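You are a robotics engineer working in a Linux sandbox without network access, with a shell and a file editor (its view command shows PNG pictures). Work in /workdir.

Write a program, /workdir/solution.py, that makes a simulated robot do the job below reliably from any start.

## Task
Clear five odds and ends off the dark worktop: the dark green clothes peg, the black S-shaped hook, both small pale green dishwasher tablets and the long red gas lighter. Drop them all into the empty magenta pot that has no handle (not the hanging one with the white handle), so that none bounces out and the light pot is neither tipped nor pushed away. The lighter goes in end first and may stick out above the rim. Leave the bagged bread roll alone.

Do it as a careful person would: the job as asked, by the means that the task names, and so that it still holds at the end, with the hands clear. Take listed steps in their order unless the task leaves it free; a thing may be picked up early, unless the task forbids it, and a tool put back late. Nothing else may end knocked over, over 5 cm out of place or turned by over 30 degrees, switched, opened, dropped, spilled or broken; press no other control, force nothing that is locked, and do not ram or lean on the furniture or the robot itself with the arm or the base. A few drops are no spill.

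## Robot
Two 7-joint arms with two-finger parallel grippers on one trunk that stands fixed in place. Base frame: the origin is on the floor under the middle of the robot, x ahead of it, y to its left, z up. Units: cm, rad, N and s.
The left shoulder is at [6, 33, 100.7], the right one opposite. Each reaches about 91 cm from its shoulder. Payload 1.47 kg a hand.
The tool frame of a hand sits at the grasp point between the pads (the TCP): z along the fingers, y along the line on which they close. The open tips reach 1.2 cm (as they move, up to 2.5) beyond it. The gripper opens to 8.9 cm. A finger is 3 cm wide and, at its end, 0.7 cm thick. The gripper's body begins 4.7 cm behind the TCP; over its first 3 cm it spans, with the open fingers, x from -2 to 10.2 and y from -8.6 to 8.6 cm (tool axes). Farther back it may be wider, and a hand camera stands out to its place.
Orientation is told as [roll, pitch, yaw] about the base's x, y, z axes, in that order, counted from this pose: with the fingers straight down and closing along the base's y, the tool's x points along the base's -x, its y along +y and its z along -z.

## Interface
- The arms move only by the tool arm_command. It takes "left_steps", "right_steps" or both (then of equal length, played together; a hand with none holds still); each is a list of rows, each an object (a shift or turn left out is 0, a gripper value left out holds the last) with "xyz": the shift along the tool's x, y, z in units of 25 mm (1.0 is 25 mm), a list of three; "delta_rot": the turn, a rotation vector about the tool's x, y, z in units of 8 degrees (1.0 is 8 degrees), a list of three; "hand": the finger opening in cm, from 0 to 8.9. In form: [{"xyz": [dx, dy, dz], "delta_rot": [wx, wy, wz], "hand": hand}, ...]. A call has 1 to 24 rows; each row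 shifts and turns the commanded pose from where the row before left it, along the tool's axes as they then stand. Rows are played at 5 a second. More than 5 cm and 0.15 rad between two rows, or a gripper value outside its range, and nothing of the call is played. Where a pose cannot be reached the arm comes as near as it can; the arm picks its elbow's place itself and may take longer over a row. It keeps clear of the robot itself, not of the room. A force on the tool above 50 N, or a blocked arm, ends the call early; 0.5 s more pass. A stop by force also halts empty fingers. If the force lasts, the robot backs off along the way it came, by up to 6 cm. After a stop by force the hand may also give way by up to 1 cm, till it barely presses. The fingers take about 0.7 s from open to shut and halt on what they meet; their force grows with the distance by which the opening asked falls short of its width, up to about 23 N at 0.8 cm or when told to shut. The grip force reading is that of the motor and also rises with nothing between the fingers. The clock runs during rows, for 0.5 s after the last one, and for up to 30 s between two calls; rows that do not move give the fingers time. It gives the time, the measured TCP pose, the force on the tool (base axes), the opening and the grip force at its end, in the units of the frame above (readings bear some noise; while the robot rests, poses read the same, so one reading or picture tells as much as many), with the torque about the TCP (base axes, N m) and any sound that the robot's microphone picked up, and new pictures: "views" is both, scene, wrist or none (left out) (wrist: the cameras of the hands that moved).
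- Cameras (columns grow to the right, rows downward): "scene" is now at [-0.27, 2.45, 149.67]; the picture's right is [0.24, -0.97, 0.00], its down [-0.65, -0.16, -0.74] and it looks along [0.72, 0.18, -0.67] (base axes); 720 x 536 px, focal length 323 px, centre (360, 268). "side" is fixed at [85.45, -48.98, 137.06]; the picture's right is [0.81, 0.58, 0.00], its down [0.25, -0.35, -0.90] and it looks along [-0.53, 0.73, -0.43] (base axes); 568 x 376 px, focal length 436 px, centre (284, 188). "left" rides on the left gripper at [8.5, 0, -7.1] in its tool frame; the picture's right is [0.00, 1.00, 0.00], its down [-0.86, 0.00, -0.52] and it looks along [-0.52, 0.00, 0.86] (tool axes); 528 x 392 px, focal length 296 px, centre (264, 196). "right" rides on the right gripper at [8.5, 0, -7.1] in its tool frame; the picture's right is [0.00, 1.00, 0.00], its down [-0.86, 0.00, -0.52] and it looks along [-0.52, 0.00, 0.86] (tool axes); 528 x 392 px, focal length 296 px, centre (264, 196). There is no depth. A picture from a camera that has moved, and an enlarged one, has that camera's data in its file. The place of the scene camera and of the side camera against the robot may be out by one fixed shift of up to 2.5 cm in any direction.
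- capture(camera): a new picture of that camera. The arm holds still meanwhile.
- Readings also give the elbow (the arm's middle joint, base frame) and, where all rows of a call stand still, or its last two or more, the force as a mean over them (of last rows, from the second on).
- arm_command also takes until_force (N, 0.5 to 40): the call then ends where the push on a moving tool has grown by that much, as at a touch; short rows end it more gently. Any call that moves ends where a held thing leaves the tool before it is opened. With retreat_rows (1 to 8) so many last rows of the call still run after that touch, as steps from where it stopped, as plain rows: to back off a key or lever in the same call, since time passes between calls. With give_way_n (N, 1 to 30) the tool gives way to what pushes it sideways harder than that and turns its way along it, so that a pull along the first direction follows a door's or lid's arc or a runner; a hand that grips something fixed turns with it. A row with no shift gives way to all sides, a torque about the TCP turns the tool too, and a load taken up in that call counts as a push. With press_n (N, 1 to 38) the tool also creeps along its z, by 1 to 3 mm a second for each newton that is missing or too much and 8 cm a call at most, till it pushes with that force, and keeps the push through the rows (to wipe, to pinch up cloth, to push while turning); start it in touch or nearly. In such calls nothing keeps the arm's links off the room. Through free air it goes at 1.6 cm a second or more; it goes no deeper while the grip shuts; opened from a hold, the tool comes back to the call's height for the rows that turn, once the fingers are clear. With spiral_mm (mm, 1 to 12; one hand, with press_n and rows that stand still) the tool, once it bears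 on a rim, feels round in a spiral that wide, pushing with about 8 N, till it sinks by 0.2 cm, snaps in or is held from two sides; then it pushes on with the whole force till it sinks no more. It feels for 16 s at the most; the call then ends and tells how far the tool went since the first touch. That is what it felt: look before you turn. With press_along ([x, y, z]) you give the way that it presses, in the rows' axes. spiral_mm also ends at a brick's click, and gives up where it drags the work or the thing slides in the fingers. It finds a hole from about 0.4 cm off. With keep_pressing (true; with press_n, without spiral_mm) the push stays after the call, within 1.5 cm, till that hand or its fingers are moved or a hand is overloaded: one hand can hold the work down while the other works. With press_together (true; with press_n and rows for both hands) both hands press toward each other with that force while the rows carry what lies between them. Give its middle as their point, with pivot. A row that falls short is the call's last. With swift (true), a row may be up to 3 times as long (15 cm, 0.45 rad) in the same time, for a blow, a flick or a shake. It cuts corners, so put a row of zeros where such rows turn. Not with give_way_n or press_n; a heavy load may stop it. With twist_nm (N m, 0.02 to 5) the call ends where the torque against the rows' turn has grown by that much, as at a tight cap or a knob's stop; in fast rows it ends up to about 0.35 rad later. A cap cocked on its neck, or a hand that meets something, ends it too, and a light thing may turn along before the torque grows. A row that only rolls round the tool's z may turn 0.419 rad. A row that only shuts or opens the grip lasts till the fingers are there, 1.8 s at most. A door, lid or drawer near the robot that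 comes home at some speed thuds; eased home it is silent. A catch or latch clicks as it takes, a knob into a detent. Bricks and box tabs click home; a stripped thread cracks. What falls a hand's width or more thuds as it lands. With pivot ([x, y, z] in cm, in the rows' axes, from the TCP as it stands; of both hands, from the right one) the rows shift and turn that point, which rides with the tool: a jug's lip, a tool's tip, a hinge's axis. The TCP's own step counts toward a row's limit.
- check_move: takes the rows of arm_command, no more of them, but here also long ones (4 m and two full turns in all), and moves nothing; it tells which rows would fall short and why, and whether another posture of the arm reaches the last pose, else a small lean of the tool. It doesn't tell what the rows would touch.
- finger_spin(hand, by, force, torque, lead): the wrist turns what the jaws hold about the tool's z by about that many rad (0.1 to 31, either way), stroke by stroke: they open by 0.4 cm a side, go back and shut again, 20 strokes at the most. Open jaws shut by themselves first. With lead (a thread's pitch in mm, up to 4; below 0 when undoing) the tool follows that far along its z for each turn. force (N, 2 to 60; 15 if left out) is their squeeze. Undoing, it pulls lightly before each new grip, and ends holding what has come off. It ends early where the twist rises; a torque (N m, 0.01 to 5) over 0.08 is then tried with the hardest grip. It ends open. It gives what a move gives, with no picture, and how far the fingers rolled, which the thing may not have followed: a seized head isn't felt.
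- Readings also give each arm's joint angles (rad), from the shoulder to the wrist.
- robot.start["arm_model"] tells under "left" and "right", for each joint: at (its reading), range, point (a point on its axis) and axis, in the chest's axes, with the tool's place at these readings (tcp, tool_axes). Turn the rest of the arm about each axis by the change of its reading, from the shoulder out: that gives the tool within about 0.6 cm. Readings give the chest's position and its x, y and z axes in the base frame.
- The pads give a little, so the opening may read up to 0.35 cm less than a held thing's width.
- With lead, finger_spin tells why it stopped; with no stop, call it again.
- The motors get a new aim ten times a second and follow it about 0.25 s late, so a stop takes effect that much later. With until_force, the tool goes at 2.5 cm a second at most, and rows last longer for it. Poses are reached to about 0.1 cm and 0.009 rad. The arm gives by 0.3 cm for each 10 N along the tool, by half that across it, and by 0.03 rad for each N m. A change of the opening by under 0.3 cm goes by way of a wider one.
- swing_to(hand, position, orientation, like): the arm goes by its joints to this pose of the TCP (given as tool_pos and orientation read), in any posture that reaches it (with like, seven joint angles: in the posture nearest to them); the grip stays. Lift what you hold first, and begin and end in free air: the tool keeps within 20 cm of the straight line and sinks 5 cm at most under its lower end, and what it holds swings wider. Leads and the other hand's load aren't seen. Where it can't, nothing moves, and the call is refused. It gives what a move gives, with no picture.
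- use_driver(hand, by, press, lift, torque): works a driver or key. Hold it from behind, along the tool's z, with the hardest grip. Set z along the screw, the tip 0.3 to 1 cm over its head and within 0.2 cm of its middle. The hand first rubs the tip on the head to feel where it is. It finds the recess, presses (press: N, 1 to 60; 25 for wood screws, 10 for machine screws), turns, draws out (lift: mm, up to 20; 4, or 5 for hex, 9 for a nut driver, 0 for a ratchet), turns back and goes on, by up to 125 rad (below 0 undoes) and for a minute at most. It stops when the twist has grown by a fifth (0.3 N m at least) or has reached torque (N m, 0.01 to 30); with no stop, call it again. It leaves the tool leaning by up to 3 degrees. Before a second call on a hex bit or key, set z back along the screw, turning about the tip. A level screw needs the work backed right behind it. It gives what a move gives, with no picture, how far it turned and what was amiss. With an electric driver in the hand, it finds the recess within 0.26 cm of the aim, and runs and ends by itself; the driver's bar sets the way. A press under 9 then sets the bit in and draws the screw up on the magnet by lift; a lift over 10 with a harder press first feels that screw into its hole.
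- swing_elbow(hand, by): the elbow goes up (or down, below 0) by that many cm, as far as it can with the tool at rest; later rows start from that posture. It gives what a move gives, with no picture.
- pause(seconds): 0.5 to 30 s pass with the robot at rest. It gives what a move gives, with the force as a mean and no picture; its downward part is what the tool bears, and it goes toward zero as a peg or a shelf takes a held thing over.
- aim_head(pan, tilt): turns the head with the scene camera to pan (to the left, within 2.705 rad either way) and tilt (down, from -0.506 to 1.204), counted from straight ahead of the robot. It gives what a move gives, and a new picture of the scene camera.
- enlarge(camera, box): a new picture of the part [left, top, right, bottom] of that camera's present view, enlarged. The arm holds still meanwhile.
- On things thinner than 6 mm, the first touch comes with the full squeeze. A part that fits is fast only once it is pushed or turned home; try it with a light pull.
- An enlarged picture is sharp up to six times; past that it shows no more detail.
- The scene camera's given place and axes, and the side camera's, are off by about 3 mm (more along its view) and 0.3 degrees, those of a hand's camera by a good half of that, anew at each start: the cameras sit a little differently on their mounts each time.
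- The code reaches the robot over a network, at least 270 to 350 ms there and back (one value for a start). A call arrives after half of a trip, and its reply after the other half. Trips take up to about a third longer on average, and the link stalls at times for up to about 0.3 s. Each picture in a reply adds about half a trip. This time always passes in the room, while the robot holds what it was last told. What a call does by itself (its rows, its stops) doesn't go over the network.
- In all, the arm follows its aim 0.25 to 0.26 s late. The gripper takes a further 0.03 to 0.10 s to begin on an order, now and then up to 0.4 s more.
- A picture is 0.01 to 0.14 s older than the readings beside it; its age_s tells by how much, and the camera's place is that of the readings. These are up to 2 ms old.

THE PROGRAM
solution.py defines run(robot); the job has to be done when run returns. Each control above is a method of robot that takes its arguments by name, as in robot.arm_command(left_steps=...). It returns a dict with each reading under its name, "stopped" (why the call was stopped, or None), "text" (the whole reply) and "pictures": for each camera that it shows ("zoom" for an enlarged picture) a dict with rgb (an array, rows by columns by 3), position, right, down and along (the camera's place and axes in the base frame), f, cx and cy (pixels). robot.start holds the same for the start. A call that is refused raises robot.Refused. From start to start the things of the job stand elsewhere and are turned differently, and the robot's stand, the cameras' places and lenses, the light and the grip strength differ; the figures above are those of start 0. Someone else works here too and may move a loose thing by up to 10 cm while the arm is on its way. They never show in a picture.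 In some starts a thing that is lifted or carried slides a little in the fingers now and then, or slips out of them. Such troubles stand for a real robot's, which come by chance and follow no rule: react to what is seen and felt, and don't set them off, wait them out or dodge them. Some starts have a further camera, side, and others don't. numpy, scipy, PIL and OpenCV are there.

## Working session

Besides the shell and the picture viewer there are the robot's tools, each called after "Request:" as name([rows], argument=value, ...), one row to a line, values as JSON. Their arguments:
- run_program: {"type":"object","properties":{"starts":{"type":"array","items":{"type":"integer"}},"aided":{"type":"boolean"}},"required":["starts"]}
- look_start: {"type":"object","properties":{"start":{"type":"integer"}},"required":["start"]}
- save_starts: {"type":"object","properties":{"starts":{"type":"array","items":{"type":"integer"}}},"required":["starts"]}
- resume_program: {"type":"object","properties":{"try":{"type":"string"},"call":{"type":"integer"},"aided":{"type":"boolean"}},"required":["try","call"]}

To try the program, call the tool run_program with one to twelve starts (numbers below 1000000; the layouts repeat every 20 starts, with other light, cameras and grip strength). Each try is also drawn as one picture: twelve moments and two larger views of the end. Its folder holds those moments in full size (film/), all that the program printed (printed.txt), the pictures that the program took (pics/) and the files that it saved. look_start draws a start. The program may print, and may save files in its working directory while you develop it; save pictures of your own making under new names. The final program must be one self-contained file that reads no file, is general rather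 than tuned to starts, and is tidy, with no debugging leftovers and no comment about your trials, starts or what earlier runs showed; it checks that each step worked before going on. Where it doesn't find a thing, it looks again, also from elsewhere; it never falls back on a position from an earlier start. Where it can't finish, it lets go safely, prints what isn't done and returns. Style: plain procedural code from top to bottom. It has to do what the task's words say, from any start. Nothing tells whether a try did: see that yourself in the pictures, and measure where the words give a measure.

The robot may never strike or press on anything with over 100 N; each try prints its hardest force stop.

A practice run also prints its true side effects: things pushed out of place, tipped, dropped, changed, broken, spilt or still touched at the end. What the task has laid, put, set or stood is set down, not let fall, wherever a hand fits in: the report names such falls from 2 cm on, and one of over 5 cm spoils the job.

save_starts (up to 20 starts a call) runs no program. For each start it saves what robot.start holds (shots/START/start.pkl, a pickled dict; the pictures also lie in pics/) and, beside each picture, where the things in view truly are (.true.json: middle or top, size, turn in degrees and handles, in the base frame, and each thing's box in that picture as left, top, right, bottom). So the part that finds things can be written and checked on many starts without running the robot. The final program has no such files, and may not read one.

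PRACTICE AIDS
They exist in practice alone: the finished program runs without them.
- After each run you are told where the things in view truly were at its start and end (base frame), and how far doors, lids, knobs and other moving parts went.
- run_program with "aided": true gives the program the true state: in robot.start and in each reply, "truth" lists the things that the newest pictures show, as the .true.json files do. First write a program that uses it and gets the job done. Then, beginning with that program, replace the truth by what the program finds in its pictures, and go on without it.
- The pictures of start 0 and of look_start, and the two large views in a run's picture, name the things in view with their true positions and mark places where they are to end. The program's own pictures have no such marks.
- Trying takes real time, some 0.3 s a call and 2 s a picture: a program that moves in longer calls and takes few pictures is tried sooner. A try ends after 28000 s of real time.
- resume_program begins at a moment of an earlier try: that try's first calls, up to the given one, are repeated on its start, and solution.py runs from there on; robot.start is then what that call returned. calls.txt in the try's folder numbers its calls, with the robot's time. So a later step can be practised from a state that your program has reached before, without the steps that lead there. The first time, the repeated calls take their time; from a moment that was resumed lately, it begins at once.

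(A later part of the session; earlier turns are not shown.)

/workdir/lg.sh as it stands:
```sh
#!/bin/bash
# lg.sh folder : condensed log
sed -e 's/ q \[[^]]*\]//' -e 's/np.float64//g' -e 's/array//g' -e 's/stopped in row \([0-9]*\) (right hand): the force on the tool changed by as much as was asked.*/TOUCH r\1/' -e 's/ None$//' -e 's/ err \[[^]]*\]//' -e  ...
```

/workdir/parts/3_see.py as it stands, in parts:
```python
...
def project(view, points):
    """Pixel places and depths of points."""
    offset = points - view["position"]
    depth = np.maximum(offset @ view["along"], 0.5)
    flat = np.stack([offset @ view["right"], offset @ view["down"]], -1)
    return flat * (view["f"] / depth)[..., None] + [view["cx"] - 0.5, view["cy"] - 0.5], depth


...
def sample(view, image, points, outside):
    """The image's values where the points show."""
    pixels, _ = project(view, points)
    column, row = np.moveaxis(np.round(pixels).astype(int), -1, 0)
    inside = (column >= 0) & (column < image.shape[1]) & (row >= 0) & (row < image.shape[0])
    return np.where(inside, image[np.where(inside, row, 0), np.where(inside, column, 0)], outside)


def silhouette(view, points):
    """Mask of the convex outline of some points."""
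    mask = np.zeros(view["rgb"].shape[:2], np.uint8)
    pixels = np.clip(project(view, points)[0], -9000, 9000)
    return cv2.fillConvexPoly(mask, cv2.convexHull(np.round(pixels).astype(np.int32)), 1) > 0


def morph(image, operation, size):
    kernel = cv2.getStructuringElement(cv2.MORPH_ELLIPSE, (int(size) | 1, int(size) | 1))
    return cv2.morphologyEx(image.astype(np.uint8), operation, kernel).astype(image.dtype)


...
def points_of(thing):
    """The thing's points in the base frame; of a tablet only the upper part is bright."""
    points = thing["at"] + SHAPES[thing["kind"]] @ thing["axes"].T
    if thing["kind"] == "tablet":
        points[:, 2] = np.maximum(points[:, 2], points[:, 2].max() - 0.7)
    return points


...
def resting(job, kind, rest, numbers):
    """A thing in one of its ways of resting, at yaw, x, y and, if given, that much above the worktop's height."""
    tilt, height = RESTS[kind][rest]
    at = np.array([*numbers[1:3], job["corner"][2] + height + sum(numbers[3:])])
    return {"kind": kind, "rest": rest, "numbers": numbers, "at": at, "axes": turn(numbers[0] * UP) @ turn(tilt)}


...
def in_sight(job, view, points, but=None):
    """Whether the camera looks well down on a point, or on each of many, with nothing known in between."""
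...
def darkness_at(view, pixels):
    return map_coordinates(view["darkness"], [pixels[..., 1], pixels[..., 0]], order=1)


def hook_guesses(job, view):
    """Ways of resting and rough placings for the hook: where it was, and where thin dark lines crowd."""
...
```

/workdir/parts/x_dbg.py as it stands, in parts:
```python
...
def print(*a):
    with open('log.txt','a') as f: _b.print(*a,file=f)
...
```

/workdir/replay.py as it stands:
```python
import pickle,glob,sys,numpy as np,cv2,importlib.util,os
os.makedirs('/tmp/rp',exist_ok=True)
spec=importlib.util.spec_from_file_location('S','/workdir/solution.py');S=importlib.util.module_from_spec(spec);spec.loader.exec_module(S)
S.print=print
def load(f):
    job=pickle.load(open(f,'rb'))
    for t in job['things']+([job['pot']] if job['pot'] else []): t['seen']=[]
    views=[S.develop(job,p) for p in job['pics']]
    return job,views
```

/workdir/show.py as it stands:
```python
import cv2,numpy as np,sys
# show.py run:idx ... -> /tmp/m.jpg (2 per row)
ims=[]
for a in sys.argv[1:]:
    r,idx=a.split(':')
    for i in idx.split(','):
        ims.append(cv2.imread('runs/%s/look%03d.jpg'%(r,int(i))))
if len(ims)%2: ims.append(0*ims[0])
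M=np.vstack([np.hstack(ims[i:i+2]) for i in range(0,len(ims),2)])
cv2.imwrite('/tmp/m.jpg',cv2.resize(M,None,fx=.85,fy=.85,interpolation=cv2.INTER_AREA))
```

Request:
run_program(starts=[41,44,47,50,54,58])

```text
start 41: the program ran to its end; ended at 521 s after 278 calls; force stops 0; side effects: none; picture: runs/014_start41/film.png
truly, at the start (base frame, cm): green peg middle [59.1, -9.8, 87.2], turned -91.0 degrees; magenta pot middle [70.7, 2.5, 92.3], turned -122.0 degrees; dishwasher tablet middle [62.8, 14.1, 87.2], turned 175.0 degrees; black S-hook middle [58.9, 0.2, 87.4], turned 1.0 degrees; dishwasher tablet middle [70.6, -11.0, 87.2], turned -159.0 degrees; red gas lighter middle [84.1, -2.9, 96.5], turned 50.0 degrees; peg's jaw middle [59.1, -10.0, 88.0], turned to -0.0 degrees (shut 0.0, open 30.0); terracotta mug middle [74.7, 21.0, 108.5], turned -2.0 degrees; wooden paddle board middle [68.2, 32.5, 103.2], turned -90.0 degrees
truly, at the end (base frame, cm): green peg middle [69.8, 1.0, 88.9], turned -32.0 degrees; magenta pot middle [70.7, 2.5, 92.3], turned -121.0 degrees; dishwasher tablet middle [69.2, 1.4, 87.6], turned -142.0 degrees; black S-hook middle [66.9, -32.3, 72.2], turned 171.0 degrees; dishwasher tablet middle [72.0, 3.2, 87.6], turned -153.0 degrees; red gas lighter middle [73.0, 5.3, 97.7], turned -46.0 degrees; lighter's button middle [71.8, 4.6, 97.5], slid to -0.0 (shut 0.0, open 0.3); peg's jaw middle [70.3, 1.6, 88.9], turned to -0.0 degrees (shut 0.0, open 30.0); bread roll in a bag middle [60.8, 38.2, 88.8]; wooden paddle board middle [68.2, 32.5, 103.2], turned -90.0 degrees; dishwasher start button middle [53.5, -5.8, 73.0], slid to -0.0 (shut 0.0, open 0.3); terracotta mug middle [74.7, 21.0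, 108.5], turned -2.0 degrees; thin wooden board middle [70.4, 37.3, 101.8], turned -90.0 degrees; washing-up liquid middle [86.6, 7.4, 98.8], turned -24.0 degrees; dishwasher program dial middle [52.9, 34.0, 73.5], turned to 0.0 degrees (shut 0.0, open 180.0); tap spout middle [95.3, -24.3, 96.2], turned to 0.0 degrees (shut 0.0, open 22.0)
truly, parts that move: peg's jaw turns from 0 (shut) to 30 (open) degrees: -0 at the start, -0 to -0 on the way, -0 at the end; dishwasher program dial turns from 0 (shut) to 180 (open) degrees: 0 at the start, 0 to 0 on the way, 0 at the end; lighter's button slides from 0 (shut) to 3 (open) mm: -0 at the start, -0 to -0 on the way, -0 at the end; dishwasher start button slides from 0 (shut) to 3 (open) mm: -0 at the start, -0 to -0 on the way, -0 at the end; tap spout turns from 0 (shut) to 22 (open) degrees: 0 at the start, 0 to 0 on the way, 0 at the end; tap knob turns from 0 (shut) to 85 (open) degrees: 0 at the start, 0 to 0 on the way, 0 at the end; water stop cock turns from 0 (shut) to 90 (open) degrees: 90 at the start, 90 to 90 on the way, 90 at the end
Not done: still on the worktop: [] not found: ['hook']

start 44: the program ran to its end; ended at 463 s after 248 calls; force stops 0; side effects: s hook on the floor; lighter on the floor; picture: runs/014_start44/film.png
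truly, at the start (base frame, cm): green peg middle [50.3, 16.3, 87.2], turned -58.0 degrees; magenta pot middle [61.9, 2.7, 92.3], turned 142.0 degrees; dishwasher tablet middle [56.6, 13.9, 87.2], turned 77.0 degrees; black S-hook middle [48.9, 0.2, 87.4], turned 1.0 degrees; dishwasher tablet middle [49.1, -11.8, 87.2], turned -160.0 degrees; red gas lighter middle [68.9, -10.3, 96.5], turned 143.0 degrees; terracotta mug middle [64.7, 21.0, 108.5], turned -2.0 degrees; wooden paddle board middle [58.2, 32.5, 103.2], turned -90.0 degrees; peg's jaw middle [50.4, 16.1, 88.0], turned to -0.0 degrees (shut 0.0, open 30.0); thin wooden board middle [60.4, 37.3, 101.8], turned -90.0 degrees; small steel bowl middle [72.5, 31.3, 114.7], turned -90.0 degrees; bread roll in a bag middle [50.8, 38.2, 88.8]; black and white mug middle [67.0, 32.2, 98.1], turned -102.0 degrees; steel plate middle [67.9, 41.8, 117.9], turned -128.0 degrees; left rubber glove middle [78.3, 29.4, 120.0], turned -91.0 degrees
truly, at the end (base frame, cm): green peg middle [61.0, 2.1, 87.5], turned -39.0 degrees; magenta pot middle [61.9, 2.7, 92.3], turned 142.0 degrees; dishwasher tablet middle [60.6, 3.1, 88.7], turned 91.0 degrees; black S-hook middle [16.9, -27.2, 1.0], turned 154.0 degrees; dishwasher tablet middle [63.9, 2.9, 88.2], turned 152.0 degrees; red gas lighter middle [49.8, -30.7, 1.4], turned 171.0 degrees; wooden paddle board middle [58.2, 32.5, 103.2], turned -90.0 degrees; bread roll in a bag middle [50.8, 38.2, 88.8]; thin wooden board middle [60.4, 37.3, 101.8], turned -90.0 degrees; peg's jaw middle [61.6, 2.6, 87.5], turned to -0.0 degrees (shut 0.0, open 30.0); terracotta mug middle [64.7, 21.0, 108.5], turned -2.0 degrees; dishwasher program dial middle [42.9, 34.0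, 73.5], turned to 0.0 degrees (shut 0.0, open 180.0); black and white mug middle [67.0, 32.2, 98.1], turned -102.0 degrees; dishwasher start button middle [43.5, -5.8, 73.0], slid to -0.0 (shut 0.0, open 0.3); steel plate middle [67.9, 41.8, 117.9], turned -128.0 degrees; washing-up liquid middle [76.6, 7.4, 98.8], turned -24.0 degrees
truly, parts that move: peg's jaw turns from 0 (shut) to 30 (open) degrees: -0 at the start, -0 to -0 on the way, -0 at the end; dishwasher program dial turns from 0 (shut) to 180 (open) degrees: 0 at the start, 0 to 0 on the way, 0 at the end; dishwasher power button slides from 0 (shut) to 3 (open) mm: -0 at the start, -0 to -0 on the way, -0 at the end; dishwasher start button slides from 0 (shut) to 3 (open) mm: -0 at the start, -0 to -0 on the way, -0 at the end; tap spout turns from 0 (shut) to 22 (open) degrees: 0 at the start, 0 to 0 on the way, 0 at the end; lighter's button slides from 0 (shut) to 3 (open) mm: -0 at the start, -0 to -0 on the way, -0 at the end; tap knob turns from 0 (shut) to 85 (open) degrees: 0 at the start, 0 to 0 on the way, 0 at the end
Not done: still on the worktop: [] not found: ['hook', 'lighter']

start 47: the program ran to its end; ended at 464 s after 257 calls; force stops 0; side effects: s hook on the floor; picture: runs/014_start47/film.png
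truly, at the start (base frame, cm): green peg middle [64.6, -6.7, 87.2], turned 164.0 degrees; magenta pot middle [69.1, 8.7, 92.3], turned -8.0 degrees; dishwasher tablet middle [59.0, 10.3, 87.2], turned 16.0 degrees; black S-hook middle [53.9, 0.2, 87.4], turned 1.0 degrees; dishwasher tablet middle [52.0, -13.0, 87.2], turned 34.0 degrees; red gas lighter middle [73.8, -9.6, 96.5], turned -127.0 degrees; terracotta mug middle [69.7, 21.0, 108.5], turned -2.0 degrees; wooden paddle board middle [63.2, 32.5, 103.2], turned -90.0 degrees; thin wooden board middle [65.4, 37.3, 101.8], turned -90.0 degrees; bread roll in a bag middle [55.8, 38.2, 88.8]
truly, at the end (base frame, cm): green peg middle [68.8, 9.1, 87.5], turned 63.0 degrees; magenta pot middle [69.2, 8.7, 92.3], turned -9.0 degrees; dishwasher tablet middle [70.8, 8.7, 88.9], turned -31.0 degrees; black S-hook middle [-21.3, 37.9, 0.9], turned -113.0 degrees; dishwasher tablet middle [66.7, 7.3, 89.7], turned 120.0 degrees; red gas lighter middle [67.0, 8.4, 95.7], turned -81.0 degrees; wooden paddle board middle [63.2, 32.5, 103.2], turned -90.0 degrees; bread roll in a bag middle [55.8, 38.2, 88.8]; thin wooden board middle [65.4, 37.3, 101.8], turned -90.0 degrees; peg's jaw middle [68.2, 9.6, 87.5], turned to -0.0 degrees (shut 0.0, open 30.0); dishwasher start button middle [48.5, -5.8, 73.0], slid to -0.0 (shut 0.0, open 0.3); terracotta mug middle [69.7, 21.0, 108.5], turned -2.0 degrees; dishwasher program dial middle [47.9, 34.0, 73.5], turned to 0.0 degrees (shut 0.0, open 180.0); washing-up liquid middle [81.6, 7.4, 98.8], turned -24.0 degrees; tap spout middle [90.3, -24.3, 96.2], turned to 0.0 degrees (shut 0.0, open 22.0); black and white mug middle [72.0, 32.2, 98.1], turned -102.0 degrees
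truly, parts that move: dishwasher program dial turns from 0 (shut) to 180 (open) degrees: 0 at the start, 0 to 0 on the way, 0 at the end; dishwasher power button slides from 0 (shut) to 3 (open) mm: -0 at the start, -0 to -0 on the way, -0 at the end; lighter's button slides from 0 (shut) to 3 (open) mm: -0 at the start, -0 to -0 on the way, -0 at the end; peg's jaw turns from 0 (shut) to 30 (open) degrees: -0 at the start, -0 to 9.3 on the way, -0 at the end; dishwasher start button slides from 0 (shut) to 3 (open) mm: -0 at the start, -0 to -0 on the way, -0 at the end; tap spout turns from 0 (shut) to 22 (open) degrees: 0 at the start, 0 to 0 on the way, 0 at the end; tap knob turns from 0 (shut) to 85 (open) degrees: 0 at the start, 0 to 0 on the way, 0 at the end; water stop cock turns from 0 (shut) to 90 (open) degrees: 90 at the start, 90 to 90 on the way, 90 at the end
Not done: still on the worktop: [] not found: ['hook']

start 50: the program ran to its end; ended at 373 s after 197 calls; force stops 0; side effects: none; picture: runs/014_start50/film.png
truly, at the start (base frame, cm): green peg middle [54.4, 10.9, 87.2], turned 67.0 degrees; magenta pot middle [68.0, 8.1, 92.3], turned -115.0 degrees; dishwasher tablet middle [55.0, 17.0, 87.2], turned -90.0 degrees; black S-hook middle [53.9, 0.2, 87.4], turned 1.0 degrees; dishwasher tablet middle [63.1, -7.7, 87.2], turned -37.0 degrees; red gas lighter middle [75.7, -7.3, 96.5], turned -177.0 degrees; terracotta mug middle [69.7, 21.0, 108.5], turned -2.0 degrees; wooden paddle board middle [63.2, 32.5, 103.2], turned -90.0 degrees; peg's jaw middle [54.5, 11.1, 88.0], turned to -0.0 degrees (shut 0.0, open 30.0); thin wooden board middle [65.4, 37.3, 101.8], turned -90.0 degrees
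truly, at the end (base frame, cm): green peg middle [67.6, 7.6, 87.6], turned 31.0 degrees; magenta pot middle [68.0, 8.1, 92.3], turned -115.0 degrees; dishwasher tablet middle [69.7, 7.6, 88.8], turned -141.0 degrees; black S-hook middle [69.2, 7.9, 88.3], turned -7.0 degrees; dishwasher tablet middle [67.5, 9.9, 88.3], turned -74.0 degrees; red gas lighter middle [88.5, -0.5, 88.3], turned 69.0 degrees; wooden paddle board middle [63.2, 32.5, 103.2], turned -90.0 degrees; bread roll in a bag middle [55.8, 38.2, 88.8]; peg's jaw middle [67.8, 7.7, 88.4], turned to -0.0 degrees (shut 0.0, open 30.0); thin wooden board middle [65.4, 37.3, 101.8], turned -90.0 degrees; dishwasher start button middle [48.5, -5.8, 73.0], slid to -0.0 (shut 0.0, open 0.3); terracotta mug middle [69.7, 21.0, 108.5], turned -2.0 degrees; dishwasher program dial middle [47.9, 34.0, 73.5], turned to 0.0 degrees (shut 0.0, open 180.0); washing-up liquid middle [81.6, 7.4, 98.8], turned -24.0 degrees; tap spout middle [90.3, -24.3, 96.2], turned to 0.0 degrees (shut 0.0, open 22.0); black and white mug middle [72.0, 32.2, 98.1], turned -102.0 degrees
truly, parts that move: peg's jaw turns from 0 (shut) to 30 (open) degrees: -0 at the start, -0 to -0 on the way, -0 at the end; dishwasher program dial turns from 0 (shut) to 180 (open) degrees: 0 at the start, 0 to 0 on the way, 0 at the end; dishwasher power button slides from 0 (shut) to 3 (open) mm: -0 at the start, -0 to -0 on the way, -0 at the end; lighter's button slides from 0 (shut) to 3 (open) mm: -0 at the start, -0 to -0 on the way, -0 at the end; dishwasher start button slides from 0 (shut) to 3 (open) mm: -0 at the start, -0 to -0 on the way, -0 at the end; tap spout turns from 0 (shut) to 22 (open) degrees: 0 at the start, 0 to 0 on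 the way, 0 at the end; tap knob turns from 0 (shut) to 85 (open) degrees: 0 at the start, 0 to 0 on the way, 0 at the end
Not done: still on the worktop: ['lighter'] not found: []

start 54: the program ran to its end; ended at 453 s after 221 calls; force stops 0; side effects: none; picture: runs/014_start54/film.png
truly, at the start (base frame, cm): green peg middle [67.5, -4.5, 87.2], turned -125.0 degrees; magenta pot middle [57.8, 4.2, 92.3], turned 95.0 degrees; dishwasher tablet middle [46.1, 15.2, 87.2], turned 166.0 degrees; black S-hook middle [48.9, 0.2, 87.4], turned 1.0 degrees; dishwasher tablet middle [56.7, -8.4, 87.2], turned -139.0 degrees; red gas lighter middle [73.9, -0.6, 96.5], turned -89.0 degrees; terracotta mug middle [64.7, 21.0, 108.5], turned -2.0 degrees; wooden paddle board middle [58.2, 32.5, 103.2], turned -90.0 degrees; thin wooden board middle [60.4, 37.3, 101.8], turned -90.0 degrees; small steel bowl middle [72.5, 31.3, 114.7], turned -90.0 degrees; steel plate middle [67.9, 41.8, 117.9], turned -128.0 degrees; bread roll in a bag middle [50.8, 38.2, 88.8]; black and white mug middle [67.0, 32.2, 98.1], turned -102.0 degrees
truly, at the end (base frame, cm): green peg middle [58.4, 2.9, 87.6], turned 24.0 degrees; magenta pot middle [57.8, 4.2, 92.3], turned 95.0 degrees; dishwasher tablet middle [58.1, 4.2, 89.3], turned -114.0 degrees; black S-hook middle [58.5, 5.0, 88.6], turned 81.0 degrees; dishwasher tablet middle [58.6, 6.0, 87.6], turned -114.0 degrees; red gas lighter middle [65.4, 9.9, 87.5], turned -4.0 degrees; wooden paddle board middle [58.2, 32.5, 103.2], turned -90.0 degrees; bread roll in a bag middle [50.8, 38.2, 88.8]; peg's jaw middle [58.5, 3.0, 88.4], turned to -0.0 degrees (shut 0.0, open 30.0); thin wooden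 board middle [60.4, 37.3, 101.8], turned -90.0 degrees; terracotta mug middle [64.7, 21.0, 108.5], turned -2.0 degrees; dishwasher program dial middle [42.9, 34.0, 73.5], turned to 0.0 degrees (shut 0.0, open 180.0); lighter's button middle [64.9, 9.3, 88.7], slid to -0.0 (shut 0.0, open 0.3); dishwasher start button middle [43.5, -5.8, 73.0], slid to -0.0 (shut 0.0, open 0.3); black and white mug middle [67.0, 32.2, 98.1], turned -102.0 degrees; steel plate middle [67.9, 41.8, 117.9], turned -128.0 degrees
truly, parts that move: dishwasher program dial turns from 0 (shut) to 180 (open) degrees: 0 at the start, 0 to 0 on the way, 0 at the end; dishwasher power button slides from 0 (shut) to 3 (open) mm: -0 at the start, -0 to -0 on the way, -0 at the end; peg's jaw turns from 0 (shut) to 30 (open) degrees: -0 at the start, -0 to -0 on the way, -0 at the end; lighter's button slides from 0 (shut) to 3 (open) mm: -0 at the start, -0 to -0 on the way, -0 at the end; dishwasher start button slides from 0 (shut) to 3 (open) mm: -0 at the start, -0 to -0 on the way, -0 at the end; tap spout turns from 0 (shut) to 22 (open) degrees: 0 at the start, 0 to 0 on the way, 0 at the end; tap knob turns from 0 (shut) to 85 (open) degrees: 0 at the start, 0 to 0 on the way, 0 at the end
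Not done: still on the worktop: ['lighter'] not found: []

start 58: the program ran to its end; ended at 660 s after 326 calls; force stops 0; side effects: s hook on the floor; picture: runs/014_start58/film.png
truly, at the start (base frame, cm): green peg middle [52.6, 6.0, 87.2], turned -15.0 degrees; magenta pot middle [69.1, -4.2, 92.3], turned 13.0 degrees; dishwasher tablet middle [56.7, 13.9, 87.2], turned -80.0 degrees; black S-hook middle [53.9, 0.2, 87.4], turned 1.0 degrees; dishwasher tablet middle [52.9, -12.1, 87.2], turned -159.0 degrees; red gas lighter middle [64.4, 12.8, 96.5], turned 97.0 degrees; peg's jaw middle [52.8, 5.9, 88.0], turned to -0.0 degrees (shut 0.0, open 30.0)
truly, at the end (base frame, cm): green peg middle [68.5, -3.3, 87.6], turned 38.0 degrees; magenta pot middle [69.1, -4.2, 92.3], turned 13.0 degrees; dishwasher tablet middle [70.7, -6.3, 88.2], turned 127.0 degrees; black S-hook middle [24.1, -7.4, 1.0], turned 93.0 degrees; dishwasher tablet middle [70.1, -4.1, 88.4], turned 123.0 degrees; red gas lighter middle [70.8, -5.1, 95.7], turned 92.0 degrees; lighter's button middle [71.6, -5.2, 94.4], slid to -0.0 (shut 0.0, open 0.3); peg's jaw middle [69.1, -3.8, 87.5], turned to -0.0 degrees (shut 0.0, open 30.0); wooden paddle board middle [63.2, 32.5, 103.2], turned -90.0 degrees; bread roll in a bag middle [55.8, 38.2, 88.8]; thin wooden board middle [65.4, 37.3, 101.8], turned -90.0 degrees; dishwasher start button middle [48.5, -5.8, 73.0], slid to -0.0 (shut 0.0, open 0.3); terracotta mug middle [69.7, 21.0, 108.5], turned -2.0 degrees; dishwasher program dial middle [47.9, 34.0, 73.5], turned to 0.0 degrees (shut 0.0, open 180.0); washing-up liquid middle [81.6, 7.4, 98.8], turned -24.0 degrees; tap spout middle [90.3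, -24.3, 96.2], turned to 0.0 degrees (shut 0.0, open 22.0)
truly, parts that move: peg's jaw turns from 0 (shut) to 30 (open) degrees: -0 at the start, -0 to -0 on the way, -0 at the end; lighter's button slides from 0 (shut) to 3 (open) mm: -0 at the start, -0 to -0 on the way, -0 at the end; dishwasher program dial turns from 0 (shut) to 180 (open) degrees: 0 at the start, 0 to 0 on the way, 0 at the end; dishwasher power button slides from 0 (shut) to 3 (open) mm: -0 at the start, -0 to -0 on the way, -0 at the end; tap spout turns from 0 (shut) to 22 (open) degrees: 0 at the start, 0 to 0 on the way, 0 at the end; dishwasher start button slides from 0 (shut) to 3 (open) mm: -0 at the start, -0 to -0 on the way, -0 at the end; water stop cock turns from 0 (shut) to 90 (open) degrees: 90 at the start, 90 to 90 on the way, 90 at the end
Not done: still on the worktop: [] not found: ['hook']
```

```bash
cd /workdir && for s in 41 44 47 50 54 58; do echo "=== $s"; grep -E "SLIP|^==|change|LET GO|  spot|  held|hover None|hover \(False" runs/014_start$s/log.txt | sed 's/np.float64//g; s/array//g' | awk '/change/{printf " [ch %.1f]", $2; next} /LET GO/{next} /SLIP/{printf " SLIP %s %s %s %s %s", $3,$4,$5,$6,$7; next} /^==/{printf "\n%s", $0; next} {printf " {%s}", $0}' | tr -s ' ' | cut -c1-260; echo; done
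```

```text
=== 41
 [ch 0.0]
== hook [58.89 0.24 86.47] [59.02 -2.66 89.17 -1.59 0. -0. ] 2.5 1.86 [ch 0.0] SLIP 9 [ 58.49 -2.99 105.93 [ch 0.0]
== tablet [ 70.62 -11.21 86.9 ] [ 70.5 -11.26 89.33 -2.8 0.04 -0.12] 5.6 2.25 [ch 0.0] SLIP 10 [ 70.08 -9.17 104.02 [ch 0.0]
== tablet [69.98 -9.69 86.53] [69.73 -9.79 89.45 -2.76 0.09 -0.23] 5.6 2.22 [ch 0.0] SLIP 14 [ 69.69 -4.06 104.42 [ch 0.0]
== tablet [62.69 13.97 86.64] [62.32 14.01 89.54 -0.11 -0.04 -0.36] 5.6 2.24 [ch 0.0] [ch 17.4]
== tablet [68.32 -4.9 86.24] [67.86 -5.53 89.44 -5.35 0.2 -0.15] 5.6 2.12 [ch 0.0] [ch 16.0]
== peg [59.07 -9.94 86.63] [59.07 -9.94 89.22 -1.59 0. -0. ] 3.2 1.97 [ch 0.0] SLIP 7 [61.86 -6.53 98.13 -1.78 [ch 0.1]
== peg [61.68 -6.47 86.58] [61.68 -6.47 89.2 -1.52 0. -0. ] 3.2 1.97 [ch 0.0] [ch 14.2]
== lighter [84.04 -2.82 86.45] [ 83.65 -3.29 102.45 -2.27 0.67 -0.56] 5.5 3.0 SLIP 16 [ 71.59 3.44 118.08 [ch 17.4]

=== 44
 [ch 0.0]
== peg [50.39 16.42 86.65] [50.06 16.39 89.74 -4.14 -0.03 -0.18] 3.2 1.92 [ch 0.0] SLIP 2 [49.8 13.35 95.28 -3.99 [ch 0.0]
== peg [52.08 15.23 86.58] [51.19 16.35 89.74 -1.1 -0.16 -0.23] 3.2 1.3 [ch 0.0] [ch 18.8]
== hook [49.08 0.47 86.52] [49.24 -2.43 89.22 -1.58 0. -0. ] 2.5 1.93 [ch 0.0] SLIP 3 [49.25 -2.19 96.48 -1.44 [ch 0.0]
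== tablet [ 49.19 -11.86 86.79] [ 49.19 -11.86 89.22 -1.2 0. -0. ] 4.6 2.1 [ch 0.0] SLIP 1 [ 49.54 -11.41 92.6 [ch 0.0]
== tablet [ 49.63 -11.53 86.48] [ 49.63 -11.53 89.19 -1.22 0. -0. ] 4.6 2.1 [ch 0.0] SLIP 9 [ 54.95 -4.99 102.07 [ch 0.0]
== tablet [55.81 -6.54 86.51] [55.94 -6.8 89.48 -1.11 0.22 0.11] 4.6 2.16 [ch 0.0] [ch 12.7]
== tablet [56.62 14.09 86.56] [55.37 14.33 89.65 -0.07 -0.03 -0.49] 4.6 2.08 [ch 0.0] [ch 13.5]
== lighter [ 69.03 -10.23 86.36] [ 68.6 -9.86 102.36 -3.84 -0.5 -0.6 ] 5.5 3.0 SLIP 11 [ 58.66 -7.42 113.62 [ch 0.1]

=== 47
 [ch 0.0]
== peg [64.79 -6.74 86.55] [64.79 -6.74 89.45 -0.29 0. -0. ] 3.2 1.97 [ch 0.0] SLIP 9 [ 66.36 -0.6 102.3 [ch 0.0]
== hook [54.09 0.54 86.5 ] [54.21 -2.36 89.2 -1.6 0. -0. ] 2.5 1.93 [ch 0.0] SLIP 8 [ 60.59 2.37 107.8 [ch 0.0]
== peg [65.66 -0.46 87.09] [66.33 0.26 89.52 -4.53 0.24 0.04] 3.9027871434875667 1.51 [ch 0.0] [ch 18.3]
== tablet [ 52.06 -12.98 86.76] [ 52.06 -12.98 89.2 -0.99 0. -0. ] 4.6 2.1 [ch 0.0] SLIP 5 [55.49 -8.6 97.03 -1.26 [ch 0.0]
== tablet [57.55 -8.5 86.51] [57.55 -8.5 89.21 -2.43 0. -0. ] 4.6 2.1 [ch 0.0] SLIP 14 [ 64.66 2.17 104.23 [ch 0.0]
== tablet [59.12 10.31 86.79] [58.97 10.27 89.32 0.23 0.03 -0.12] 5.6 2.13 [ch 0.0] [ch 15.8]
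== tablet [64.34 4.56 86.57] [63.53 3.67 89.5 -5.45 0.18 -0.16] 4.6 1.29 { at hover (False, (0.0)) (([63.53, 3.67, 89.5 , -5.45, 0.18, -0.16]), (4.6), (1.29))} [ch 0.0] [ch 23.2]
== lighter [73.78 -9.68 86.45] [ 73.42 -10.11 102.45 -2.27 0.6 -0.5 ] 5.5 3.0 SLIP 3 [ 70.3 -8.67 106.67 { held 2 ((0.47), ([-0.2 , -0.32, -3.49]))} { held 2 ((0.35), ([-0.02, -0.09, -0.46]))} [ch 0.0] { spot [ 0.45 -2.55 0.3 ] height 0.1542825337892424} [ch 2

=== 50
 [ch 0.0]
== peg [54.49 10.92 86.31] [54.44 10.78 89.27 -1.95 0.11 -0.04] 3.2 2.02 [ch 0.0] SLIP 2 [51.4 7.84 94.33 -1.95 [ch 0.0]
== peg [51.95 8.22 86.44] [51.95 8.22 89.23 -2. 0. -0. ] 3.2 1.97 [ch 0.0] [ch 14.9]
== hook [54.15 0.62 86.52] [54.29 -2.29 89.22 -1.59 0. -0. ] 2.5 1.93 [ch 0.0] SLIP 8 [ 54.69 -1.03 107.79 [ch 0.0]
== tablet [55. 17.03 86.37] [54.83 17.03 89.38 0.01 0. -0.12] 4.6 2.15 [ch 0.0] SLIP 2 [53.11 13.24 99.52 -0.28 [ch 0.0]
== tablet [63.05 -7.76 86.17] [62.97 -7.86 89.38 -2.23 0.1 -0.07] 4.6 2.15 [ch 0.0] SLIP 12 [ 65.08 -0.19 103.52 [ch 0.0]
== hook [70.48 -6.96 86.52] [69.46 -6.43 89.29 -0.48 -0.06 -0.11] 5.9 1.69 [ch 0.0] [ch 5.8]
== tablet [64.31 -0.39 86.2 ] [64.22 -0.52 89.39 -5.35 0.1 -0.07] 4.6 2.12 [ch 0.0] [ch 14.6]
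== tablet [52.71 13.61 86.74] [52.71 13.61 89.38 -1.85 0. -0. ] 5.6 2.19 [ch 0.0] [ch 9.8]

=== 54
 [ch 0.0]
== peg [67.67 -4.5 86.36] [67.5 -4.75 89.31 -5.31 0.2 -0.14] 3.2 1.93 [ch 0.0] SLIP 16 [ 53.71 1. 105.95 [ch 0.0]
== peg [50.62 -6.64 86.48] [50.62 -6.64 89.22 -4.83 0. -0. ] 3.2 1.97 [ch 0.0] [ch 14.5]
== hook [48.97 0.45 86.32] [49.21 -2.74 89.49 -1.56 0.24 0. ] 2.5 1.89 [ch 0.0] SLIP 2 [49.79 -3.54 96.6 -1.28 [ch 0.0]
== tablet [56.76 -8.36 86.47] [56.76 -8.36 89.2 -4.02 0. -0. ] 4.6 2.1 [ch 0.0] SLIP 2 [54.88 -7.84 95.04 -3.93 [ch 0.0]
== tablet [55.11 -7.9 86.49] [55.2 -8. 89.37 -3.93 0.09 0.09] 4.6 2.15 [ch 0.0] SLIP 1 [54.86 -8.11 92.89 -3.98 [ch 0.0]
== tablet [54.7 -7.89 86.49] [54.7 -7.89 89.21 -4.03 0. -0. ] 4.6 2.1 [ch 0.0] [ch 24.3]
== hook [49.01 -3.72 86.52] [48.15 -6.49 89.22 -5.08 0. -0. ] 2.5 1.93 [ch 0.0] [ch 7.8]
== tablet [46.05 15.42 86.21] [46.05 15.42 89.2 -1.81 0. -0. ] 4.6 2.1 [ch 0.0] [ch 12.4]
== lighter [74.06 -0.59 86.53] [ 73.87 -1.12 102.53 -1.92 0.74 -0.27] 5.5 1.98 SLIP 4 [ 69.83 -1.64 108.7 [ch 0.0]

=== 58
 [ch 0.0]
== peg [52.7 6.06 86.61] [51.53 6.35 89.21 -3.38 0. -0. ] 3.2 1.14 [ch 0.0] SLIP 15 [ 65.03 -1.75 104.53 [ch 0.0]
== tablet [56.81 14.04 86.56] [56.66 14.01 89.38 0.19 0.02 -0.12] 4.6 2.15 [ch 0.0] SLIP 10 [ 56.37 1.43 103.09 [ch 0.0]
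== peg [54.94 1.72 87.28] [54.74 3.15 89.21 -0.74 0. -0. ] 3.9027871434875667 2.03 [ch 0.0] [ch 19.0]
== tablet [59.74 -0.87 86.78] [59.61 -0.84 89.66 -0.27 -0.03 -0.12] 4.6 2.15 [ch 0.0]
== tablet [59.75 -0.82 86.81] [59.47 -0.74 89.79 -0.29 -0.07 -0.23] 4.6 2.17 [ch 0.0]
== tablet [ 52.71 -12.44 86.35] [ 52.71 -12.44 89.5 -1.16 0. -0. ] 4.6 2.1 [ch 0.0] SLIP 6 [ 57.68 -10.06 99.08 [ch 0.0]
== tablet [59.72 -0.85 86.55] [59.43 -0.77 89.5 -0.27 -0.06 -0.24] 4.6 2.17 [ch 0.0] [ch 11.8]
== tablet [57.55 -8.91 86.2 ] [57.54 -9.07 89.36 -1.6 0.12 -0. ] 4.6 1.82 [ch 0.0] [ch 15.8]
== lighter [64.6 12.75 86.59] [ 64.5 12.15 102.59 -1.75 0.86 -0.15] 5.5 0.88 SLIP 12 [ 65.82 1.24 115.61 [ch 0.0]
== lighter [63.88 1.03 87.72] [ 56.25 -13.2 89.57 -2.06 0.65 -0.35] 5.0 1.88 [ch 0.0] { held 2 ((0.8), ([-0.92, 0.26, 0.17]))} [ch 0.0] { spot [-1.05 -2.25 0.3 ] height 2.862676675055539} { held 2 ((0.72), ([-0.22, 0.05, 0.11]))} [ch 0.0] { spot [-2.4 -0.6 0.3
== hook [53.85 0.51 86.53] [54.39 -2.35 89.21 -1.45 0. -0. ] 2.5 1.93 [ch 0.0] SLIP 6 [57.27 -3.48 98.22 -1.72 [ch 0.0]
```

```bash
cd /workdir && for s in 41 58; do ./lg.sh 014_start$s | grep -E "^ look" | head -5 | cut -c1-220; done; python3 show.py 014_start41:4 014_start58:5 014_start50:$(ls runs/014_start50/look*.jpg | tail -1 | grep -o '[0-9]*\.jpg' | cut -c1-3) 014_start54:$(ls runs/014_start54/look*.jpg | tail -1 | grep -o '[0-9]*\.jpg' | cut -c1-3); for s in 50 54; do ./lg.sh 014_start$s | grep -E "^ look" | tail -1 | cut -c1-220; done
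```

```text
 look3 pot [70.8 2.66 86.44] True 0.81 peg* r0 [59.1 -9.9] y-91 e0.22 | hoo* r0 [58.9 0.4] y89 e0.00 | tab* r0 [62.7 14.2] y-4 e0.32 | tab* r0 [ 70.7 -11.2] y19 e0.15
 look4 pot [70.8 2.52 86.54] True 1.0 peg r0 [59.1 -9.9] y-91 e0.22 | lig* r0 [84.6 -3.2] y38 e0.91 | hoo* r0 [59. 0.2] y88 e0.00 | tab* r0 [ 70.6 -11.3] y-160 e0.28 | tab* r0 [62.8 13.9] y-3 e0.31
 look5 pot [70.79 2.44 86.57] True 0.97 tab r0 [ 70.6 -11.3] y-160 e0.28 | lig* r0 [84.5 -3.2] y-133 e0.78 | hoo* r0 [58.9 0.2] y88 e0.00 | tab* r0 [62.7 13.9] y-4 e0.33
 look6 pot [70.91 2.67 86.29] True 1.29 tab r0 [62.7 13.9] y-4 e0.33 | lig* r0 [84.5 -3.2] y-136 e0.79 | peg* r0 [ 59.2 -10. ] y-91 e0.19 | hoo* r0 [59.1 0.6] y88 e0.00 | tab* r0 [ 70.6 -11.2] y19 e0.43
 look7 pot [70.81 2.52 86.38] True 1.11 tab r0 [ 70.6 -11.2] y19 e0.43 | lig* r0 [84.4 -3.2] y-130 e0.70 | tab* r0 [62.7 14. ] y174 e0.32
 look3 pot [69.24 -4.07 86.5 ] True 0.8 lig* r0 [64.2 12.9] y-86 e0.19 | peg* r0 [52.7 6.2] y-12 e0.22 | hoo* r0 [54.1 0.7] y88 e0.00 | tab* r0 [ 53. -12.1] y-159 e0.22
 look4 pot [69.29 -4.15 86.52] True 0.81 lig* r0 [64.5 12.8] y-84 e0.44 | peg* r0 [52.7 6.1] y-13 e0.24 | hoo* r0 [54.2 0.5] y89 e0.00 | tab* r0 [ 53. -12.1] y-158 e0.30 | tab* r0 [56.8 14.1] y100 e0.25
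 look5 pot [69.3 -4.22 86.48] True 0.79 peg r0 [52.7 6.1] y-13 e0.24 | lig* r0 [64.5 12.8] y-82 e0.42 | hoo* r0 [54.1 0.4] y88 e0.00 | tab* r0 [56.8 14.1] y100 e0.33 | tab* r0 [ 53. -12.2] y21 e0.39
 look6 pot [69.32 -4.29 86.39] True 0.68 tab r0 [ 53. -12.2] y21 e0.39 | lig* r0 [64.5 12.8] y-83 e0.43 | peg* r0 [52.7 6. ] y-14 e0.37 | hoo* r0 [54.3 0.2] y88 e0.00 | tab* r0 [56.8 14. ] y-79 e0.44
 look7 pot [69.31 -4.26 86.46] True 0.71 lig* r0 [64.5 12.8] y97 e0.43 | tab* r0 [56.8 14. ] y100 e0.47 | tab* r0 [ 53. -12.2] y-158 e0.41
 look25 pot [68.08 8.26 86.32] True 0.64 lig r1 [83.2 -1.2] y99 e0.83
 look28 pot [57.97 4.32 86.34] True 0.49 lig* r1 [64.5 -0.1] y175 e0.28
```

View /tmp/m.jpg

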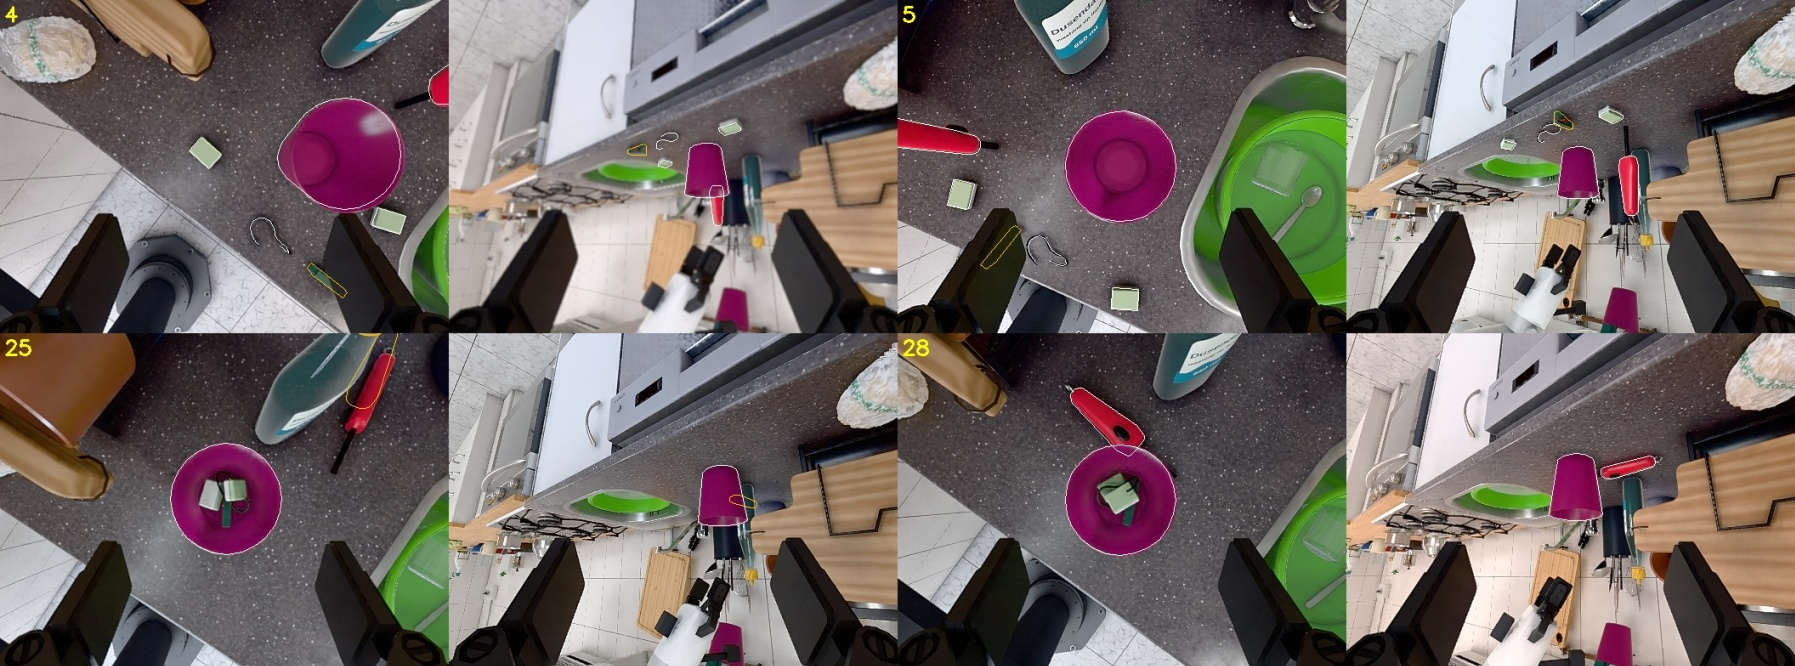

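```bash
cd /workdir && ./lg.sh 014_start58 | grep -vE '^ mv.*\]$|^ gap [1-9]|swing|edges|change [0-9]|over pot|at hover' | sed -n '13,75p' | sed -E 's/pot \[[^]]*\] True [0-9.]+//; s/lig\*? r0 \[[^]]*\] y[-0-9]+ e[0-9.]+/L/' | cut -c1-170; python3 show.py 014_start41:5 014_start58:15
```

```text
 gap 0 0.0 22.9 [-0.5, -0.5, 0.1]
LET GO
 look7  L | tab* r0 [56.8 14. ] y100 e0.47 | tab* r0 [ 53. -12.2] y-158 e0.41
== tablet [56.81 14.04 86.56] [56.66 14.01 89.38 0.19 0.02 -0.12] 4.6 2.15
 look8  tab r0 [ 53. -12.2] y-158 e0.41 | L | peg* r1 [54.9 1.7] y131 e0.37 | tab* r0 [56.7 14.1] y101 e0.67
 mv t 103.5 [56.61 14.04 89. 0.19 0.03 -0.11] gap 4.6 F [0.8, 1.0, 0.9] TOUCH r13
 higher -0.02 86.5
 gap 0 2.57 28.0 [0.0, 0.2, -0.9]
SLIP tablet 10 [ 56.37 1.43 103.09 0.02 -0.01 -0.18]
 gap 0 0.0 21.3 [-0.1, -0.2, 0.5]
LET GO
 look9  peg r1 [54.9 1.7] y131 e0.37 | L | tab* r0 [58.8 -0.5] y-103 e0.21 | tab* r0 [ 53. -12.2] y-158 e0.43
== peg [54.94 1.72 87.28] [54.74 3.15 89.21 -0.74 0. -0. ] 3.9027871434875667 2.03
 look10  L | peg* r1 [55.4 2.3] y123 e0.16 | tab* r0 [58.8 -0.7] y-101 e0.45 | tab* r0 [ 52.8 -12.3] y22 e0.46
 mv t 153.7 [55.36 3.72 89.26 -0.87 -0. -0. ] gap 3.87 F [-0.2, -0.5, 1.5] TOUCH r8
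 higher 0.34 86.84
 gap 0 1.92 28.2 [-0.1, -0.4, 0.2]
 look11  L | tab* r0 [58.8 -0.7] y-101 e0.45 | tab* r0 [ 52.8 -12.3] y22 e0.46
 look12  L | tab* r0 [59.7 -0.9] y74 e0.27 | tab* r0 [ 52.8 -12.3] y-157 e0.45
== tablet [59.74 -0.87 86.78] [59.61 -0.84 89.66 -0.27 -0.03 -0.12] 4.6 2.15
 look13  L | hoo* r0 [53.3 0.4] y91 e0.00 | tab* r0 [ 52.7 -12.3] y23 e0.49 | tab* r0 [59.5 -0.8] y74 e0.40
 mv t 202.2 [59.54 -0.84 89.84 -0.28 -0. -0. ] gap 4.65 F [0.6, 0.0, 1.1] TOUCH r8
 higher 0.71 87.51
 look14  L | tab* r0 [59.7 -0.8] y73 e0.15 | tab* r0 [ 52.8 -12.3] y23 e0.55
== tablet [59.75 -0.82 86.81] [59.47 -0.74 89.79 -0.29 -0.07 -0.23] 4.6 2.17
 look15  L | tab* r0 [ 52.7 -12.4] y-155 e0.54 | tab* r0 [59.6 -0.9] y-105 e0.52
 look16  L | hoo* r0 [53.4 0.5] y92 e0.00 | tab* r0 [ 52.7 -12.4] y-156 e0.53 | tab* r0 [59.5 -0.9] y-105 e0.54
 mv t 245.8 [59.47 -0.89 89.87 -0.44 0. -0. ] gap 4.58 F [0.5, 0.0, 1.3] TOUCH r7
 higher 0.73 87.53
 look17  L | tab* r0 [ 52.7 -12.4] y23 e0.62 | tab* r0 [59.7 -0.9] y76 e0.21
== tablet [ 52.71 -12.44 86.35] [ 52.71 -12.44 89.5 -1.16 0. -0. ] 4.6 2.1
 look18  tab r0 [59.7 -0.9] y76 e0.21 | L | tab* r0 [ 52.8 -12.2] y23 e0.76
 mv t 282.0 [ 52.86 -12.26 88.86 -1.16 -0. 0.01] gap 4.55 F [-0.3, -0.6, -0.2] TOUCH r13
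 higher -0.29 86.51
 gap 0 2.62 27.8 [-0.2, 0.3, 0.8]
SLIP tablet 6 [ 57.68 -10.06 99.08 -1.51 0.06 -0.05]
 gap 0 0.04 15.9 [-0.3, -0.2, -0.5]
LET GO
 look19  L | tab* r0 [59.7 -0.8] y-105 e0.20 | tab* r0 [57.7 -8.8] y0 e0.21
== tablet [59.72 -0.85 86.55] [59.43 -0.77 89.5 -0.27 -0.06 -0.24] 4.6 2.17
 look20  L | tab* r0 [57.5 -8.9] y177 e0.38 | tab* r0 [59.6 -0.9] y75 e0.46
 mv t 329.0 [59.47 -0.78 89.12 -0.26 -0.06 -0.24] gap 4.64 F [-0.6, -1.0, -0.2] TOUCH r12
 higher -0.01 86.5
 gap 0 2.57 27.9 [0.4, -0.5, 0.2]
 look21  L | tab* r0 [57.5 -8.9] y177 e0.38
 look22  L | tab* r0 [57.5 -8.9] y178 e0.38
== tablet [57.55 -8.91 86.2 ] [57.54 -9.07 89.36 -1.6 0.12 -0. ] 4.6 1.82
 look23  L | tab* r0 [57.6 -8.9] y-1 e0.44
 mv t 379.9 [57.58 -9.02 89.03 -1.59 0.12 -0. ] gap 4.63 F [-0.5, -0.2, 0.2] TOUCH r12
 higher 0.03 86.53
 gap 0 2.6 28.3 [-0.3, -0.5, -0.3]
 look24  L
 look25  L
 look26  L
 look27  L
 look28  L
 look29  L
 look30  L
 look31  L
 look32  L
 look33  L
 look34  L
== lighter [64.6 12.75 86.59] [ 64.5 12.15 102.59 -1.75 0.86 -0.15] 5.5 0.88
```

View /tmp/m.jpg

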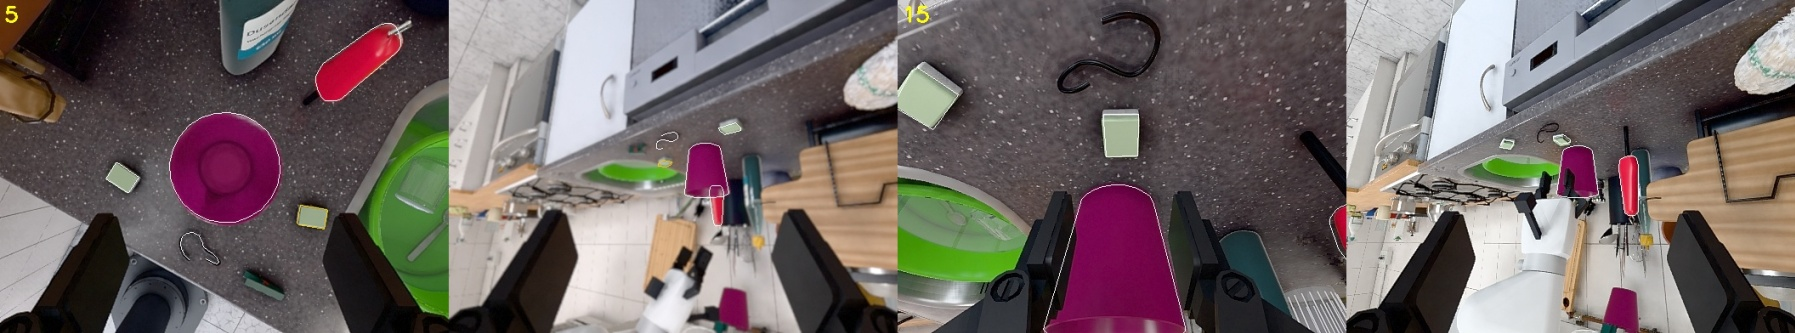

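```bash
cd /workdir && cat > /tmp/t14.py <<'EOF'
import sys; sys.path.insert(0,'/workdir')
from replay import *
from scipy.optimize import least_squares
ims=[]
for i in (5,15,22,25,27,41):
    job,views=load('/workdir/runs/014_start58/look%03d.pkl'%i);v=views[0]
    f=lambda n:S.project(v,S.points_of(S.resting(job,'hook',0,n)))[0]
    n=least_squares(lambda n:.5-S.darkness_at(v,f(n)),[1.54,53.8,.5],x_scale=[.4,1,1]).x
    px=f(n);p=S.points_of(S.resting(job,'hook',0,n))
    print(i,n.round(2),job['corner'].round(1),(S.darkness_at(v,px)>.16).mean().round(2),S.in_sight(job,v,p).mean(),S.sample(v,v['coloured'],p,True).mean(),[(r,g[1:].round(0).tolist()) for r,g in S.hook_guesses(job,v) if r==0])
    w=int(4.5*v['scale']);x0,y0=np.clip(px.mean(0).astype(int)-w,0,[528-2*w,392-2*w]);k=150/w
    im=cv2.resize((255*(v['rgb'][:,:,::-1]/255)**.7).astype('u1')[y0:y0+2*w,x0:x0+2*w],(300,300),interpolation=cv2.INTER_CUBIC)
    d=cv2.resize(cv2.cvtColor(np.uint8(v['darkness']*600)[y0:y0+2*w,x0:x0+2*w],cv2.COLOR_GRAY2BGR),(300,300))
    for q in px: cv2.circle(d,tuple(((q-[x0,y0]+.5)*k).astype(int)),2,(0,0,255),-1)
    ims.append(np.vstack([im,d]))
cv2.imwrite('/tmp/m.jpg',np.hstack(ims))
job,views=load('/workdir/runs/014_start41/look005.pkl');v=views[0]
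peg=[t for t in job['things'] if t['kind']=='peg'][0]
m=S.morph(S.silhouette(v,S.points_of(peg)),cv2.MORPH_ERODE,3)
hsv=cv2.cvtColor(cv2.GaussianBlur(v['rgb'].astype('f4')/255,(0,0),.7),cv2.COLOR_RGB2HSV)
print(np.percentile(hsv[m],[10,30,50,70,90],axis=0).round(2).tolist(),v['masks']['peg'][m].mean())
EOF
python3 /tmp/t14.py
```

```text
5 [ 1.54 54.06  0.45] [ 49.6 -15.2  86.5] 0.88 0.9090909090909091 0.0 [(0, [54.0, 1.0]), (0, [54.0, 0.0]), (0, [60.0, 13.0]), (0, [55.0, -11.0]), (0, [63.0, 16.0])]
15 [ 1.6  53.24  0.48] [ 49.6 -15.2  86.8] 0.85 1.0 0.0 [(0, [67.0, 14.0]), (0, [52.0, 2.0]), (0, [53.0, 1.0]), (0, [53.0, -0.0])]
22 [ 1.56 53.87  0.41] [ 49.6 -15.2  86.5] 0.73 1.0 0.0 [(0, [54.0, 0.0]), (0, [60.0, -11.0]), (0, [66.0, 16.0]), (0, [52.0, -6.0])]
25 [ 1.6  53.87  0.31] [ 49.6 -15.2  86.5] 0.64 0.8787878787878788 0.0 [(0, [54.0, 0.0]), (0, [65.0, 16.0]), (0, [80.0, 21.0]), (0, [82.0, -13.0])]
27 [ 1.54 53.8   0.5 ] [ 49.6 -15.2  86.5] 0.0 0.0 0.0 [(0, [82.0, -14.0]), (0, [53.0, -7.0]), (0, [71.0, -10.0]), (0, [91.0, -15.0])]
41 [ 1.54 53.8   0.5 ] [ 49.6 -15.2  86.5] 0.0 0.0 1.0 [(0, [54.0, 1.0]), (0, [88.0, -8.0]), (0, [87.0, -14.0])]
[[137.88, 0.21, 0.03], [151.33, 0.22, 0.09], [153.26, 0.33, 0.16], [156.54, 0.7, 0.29], [168.03, 0.87, 0.3]] 0.17124394184168013
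```

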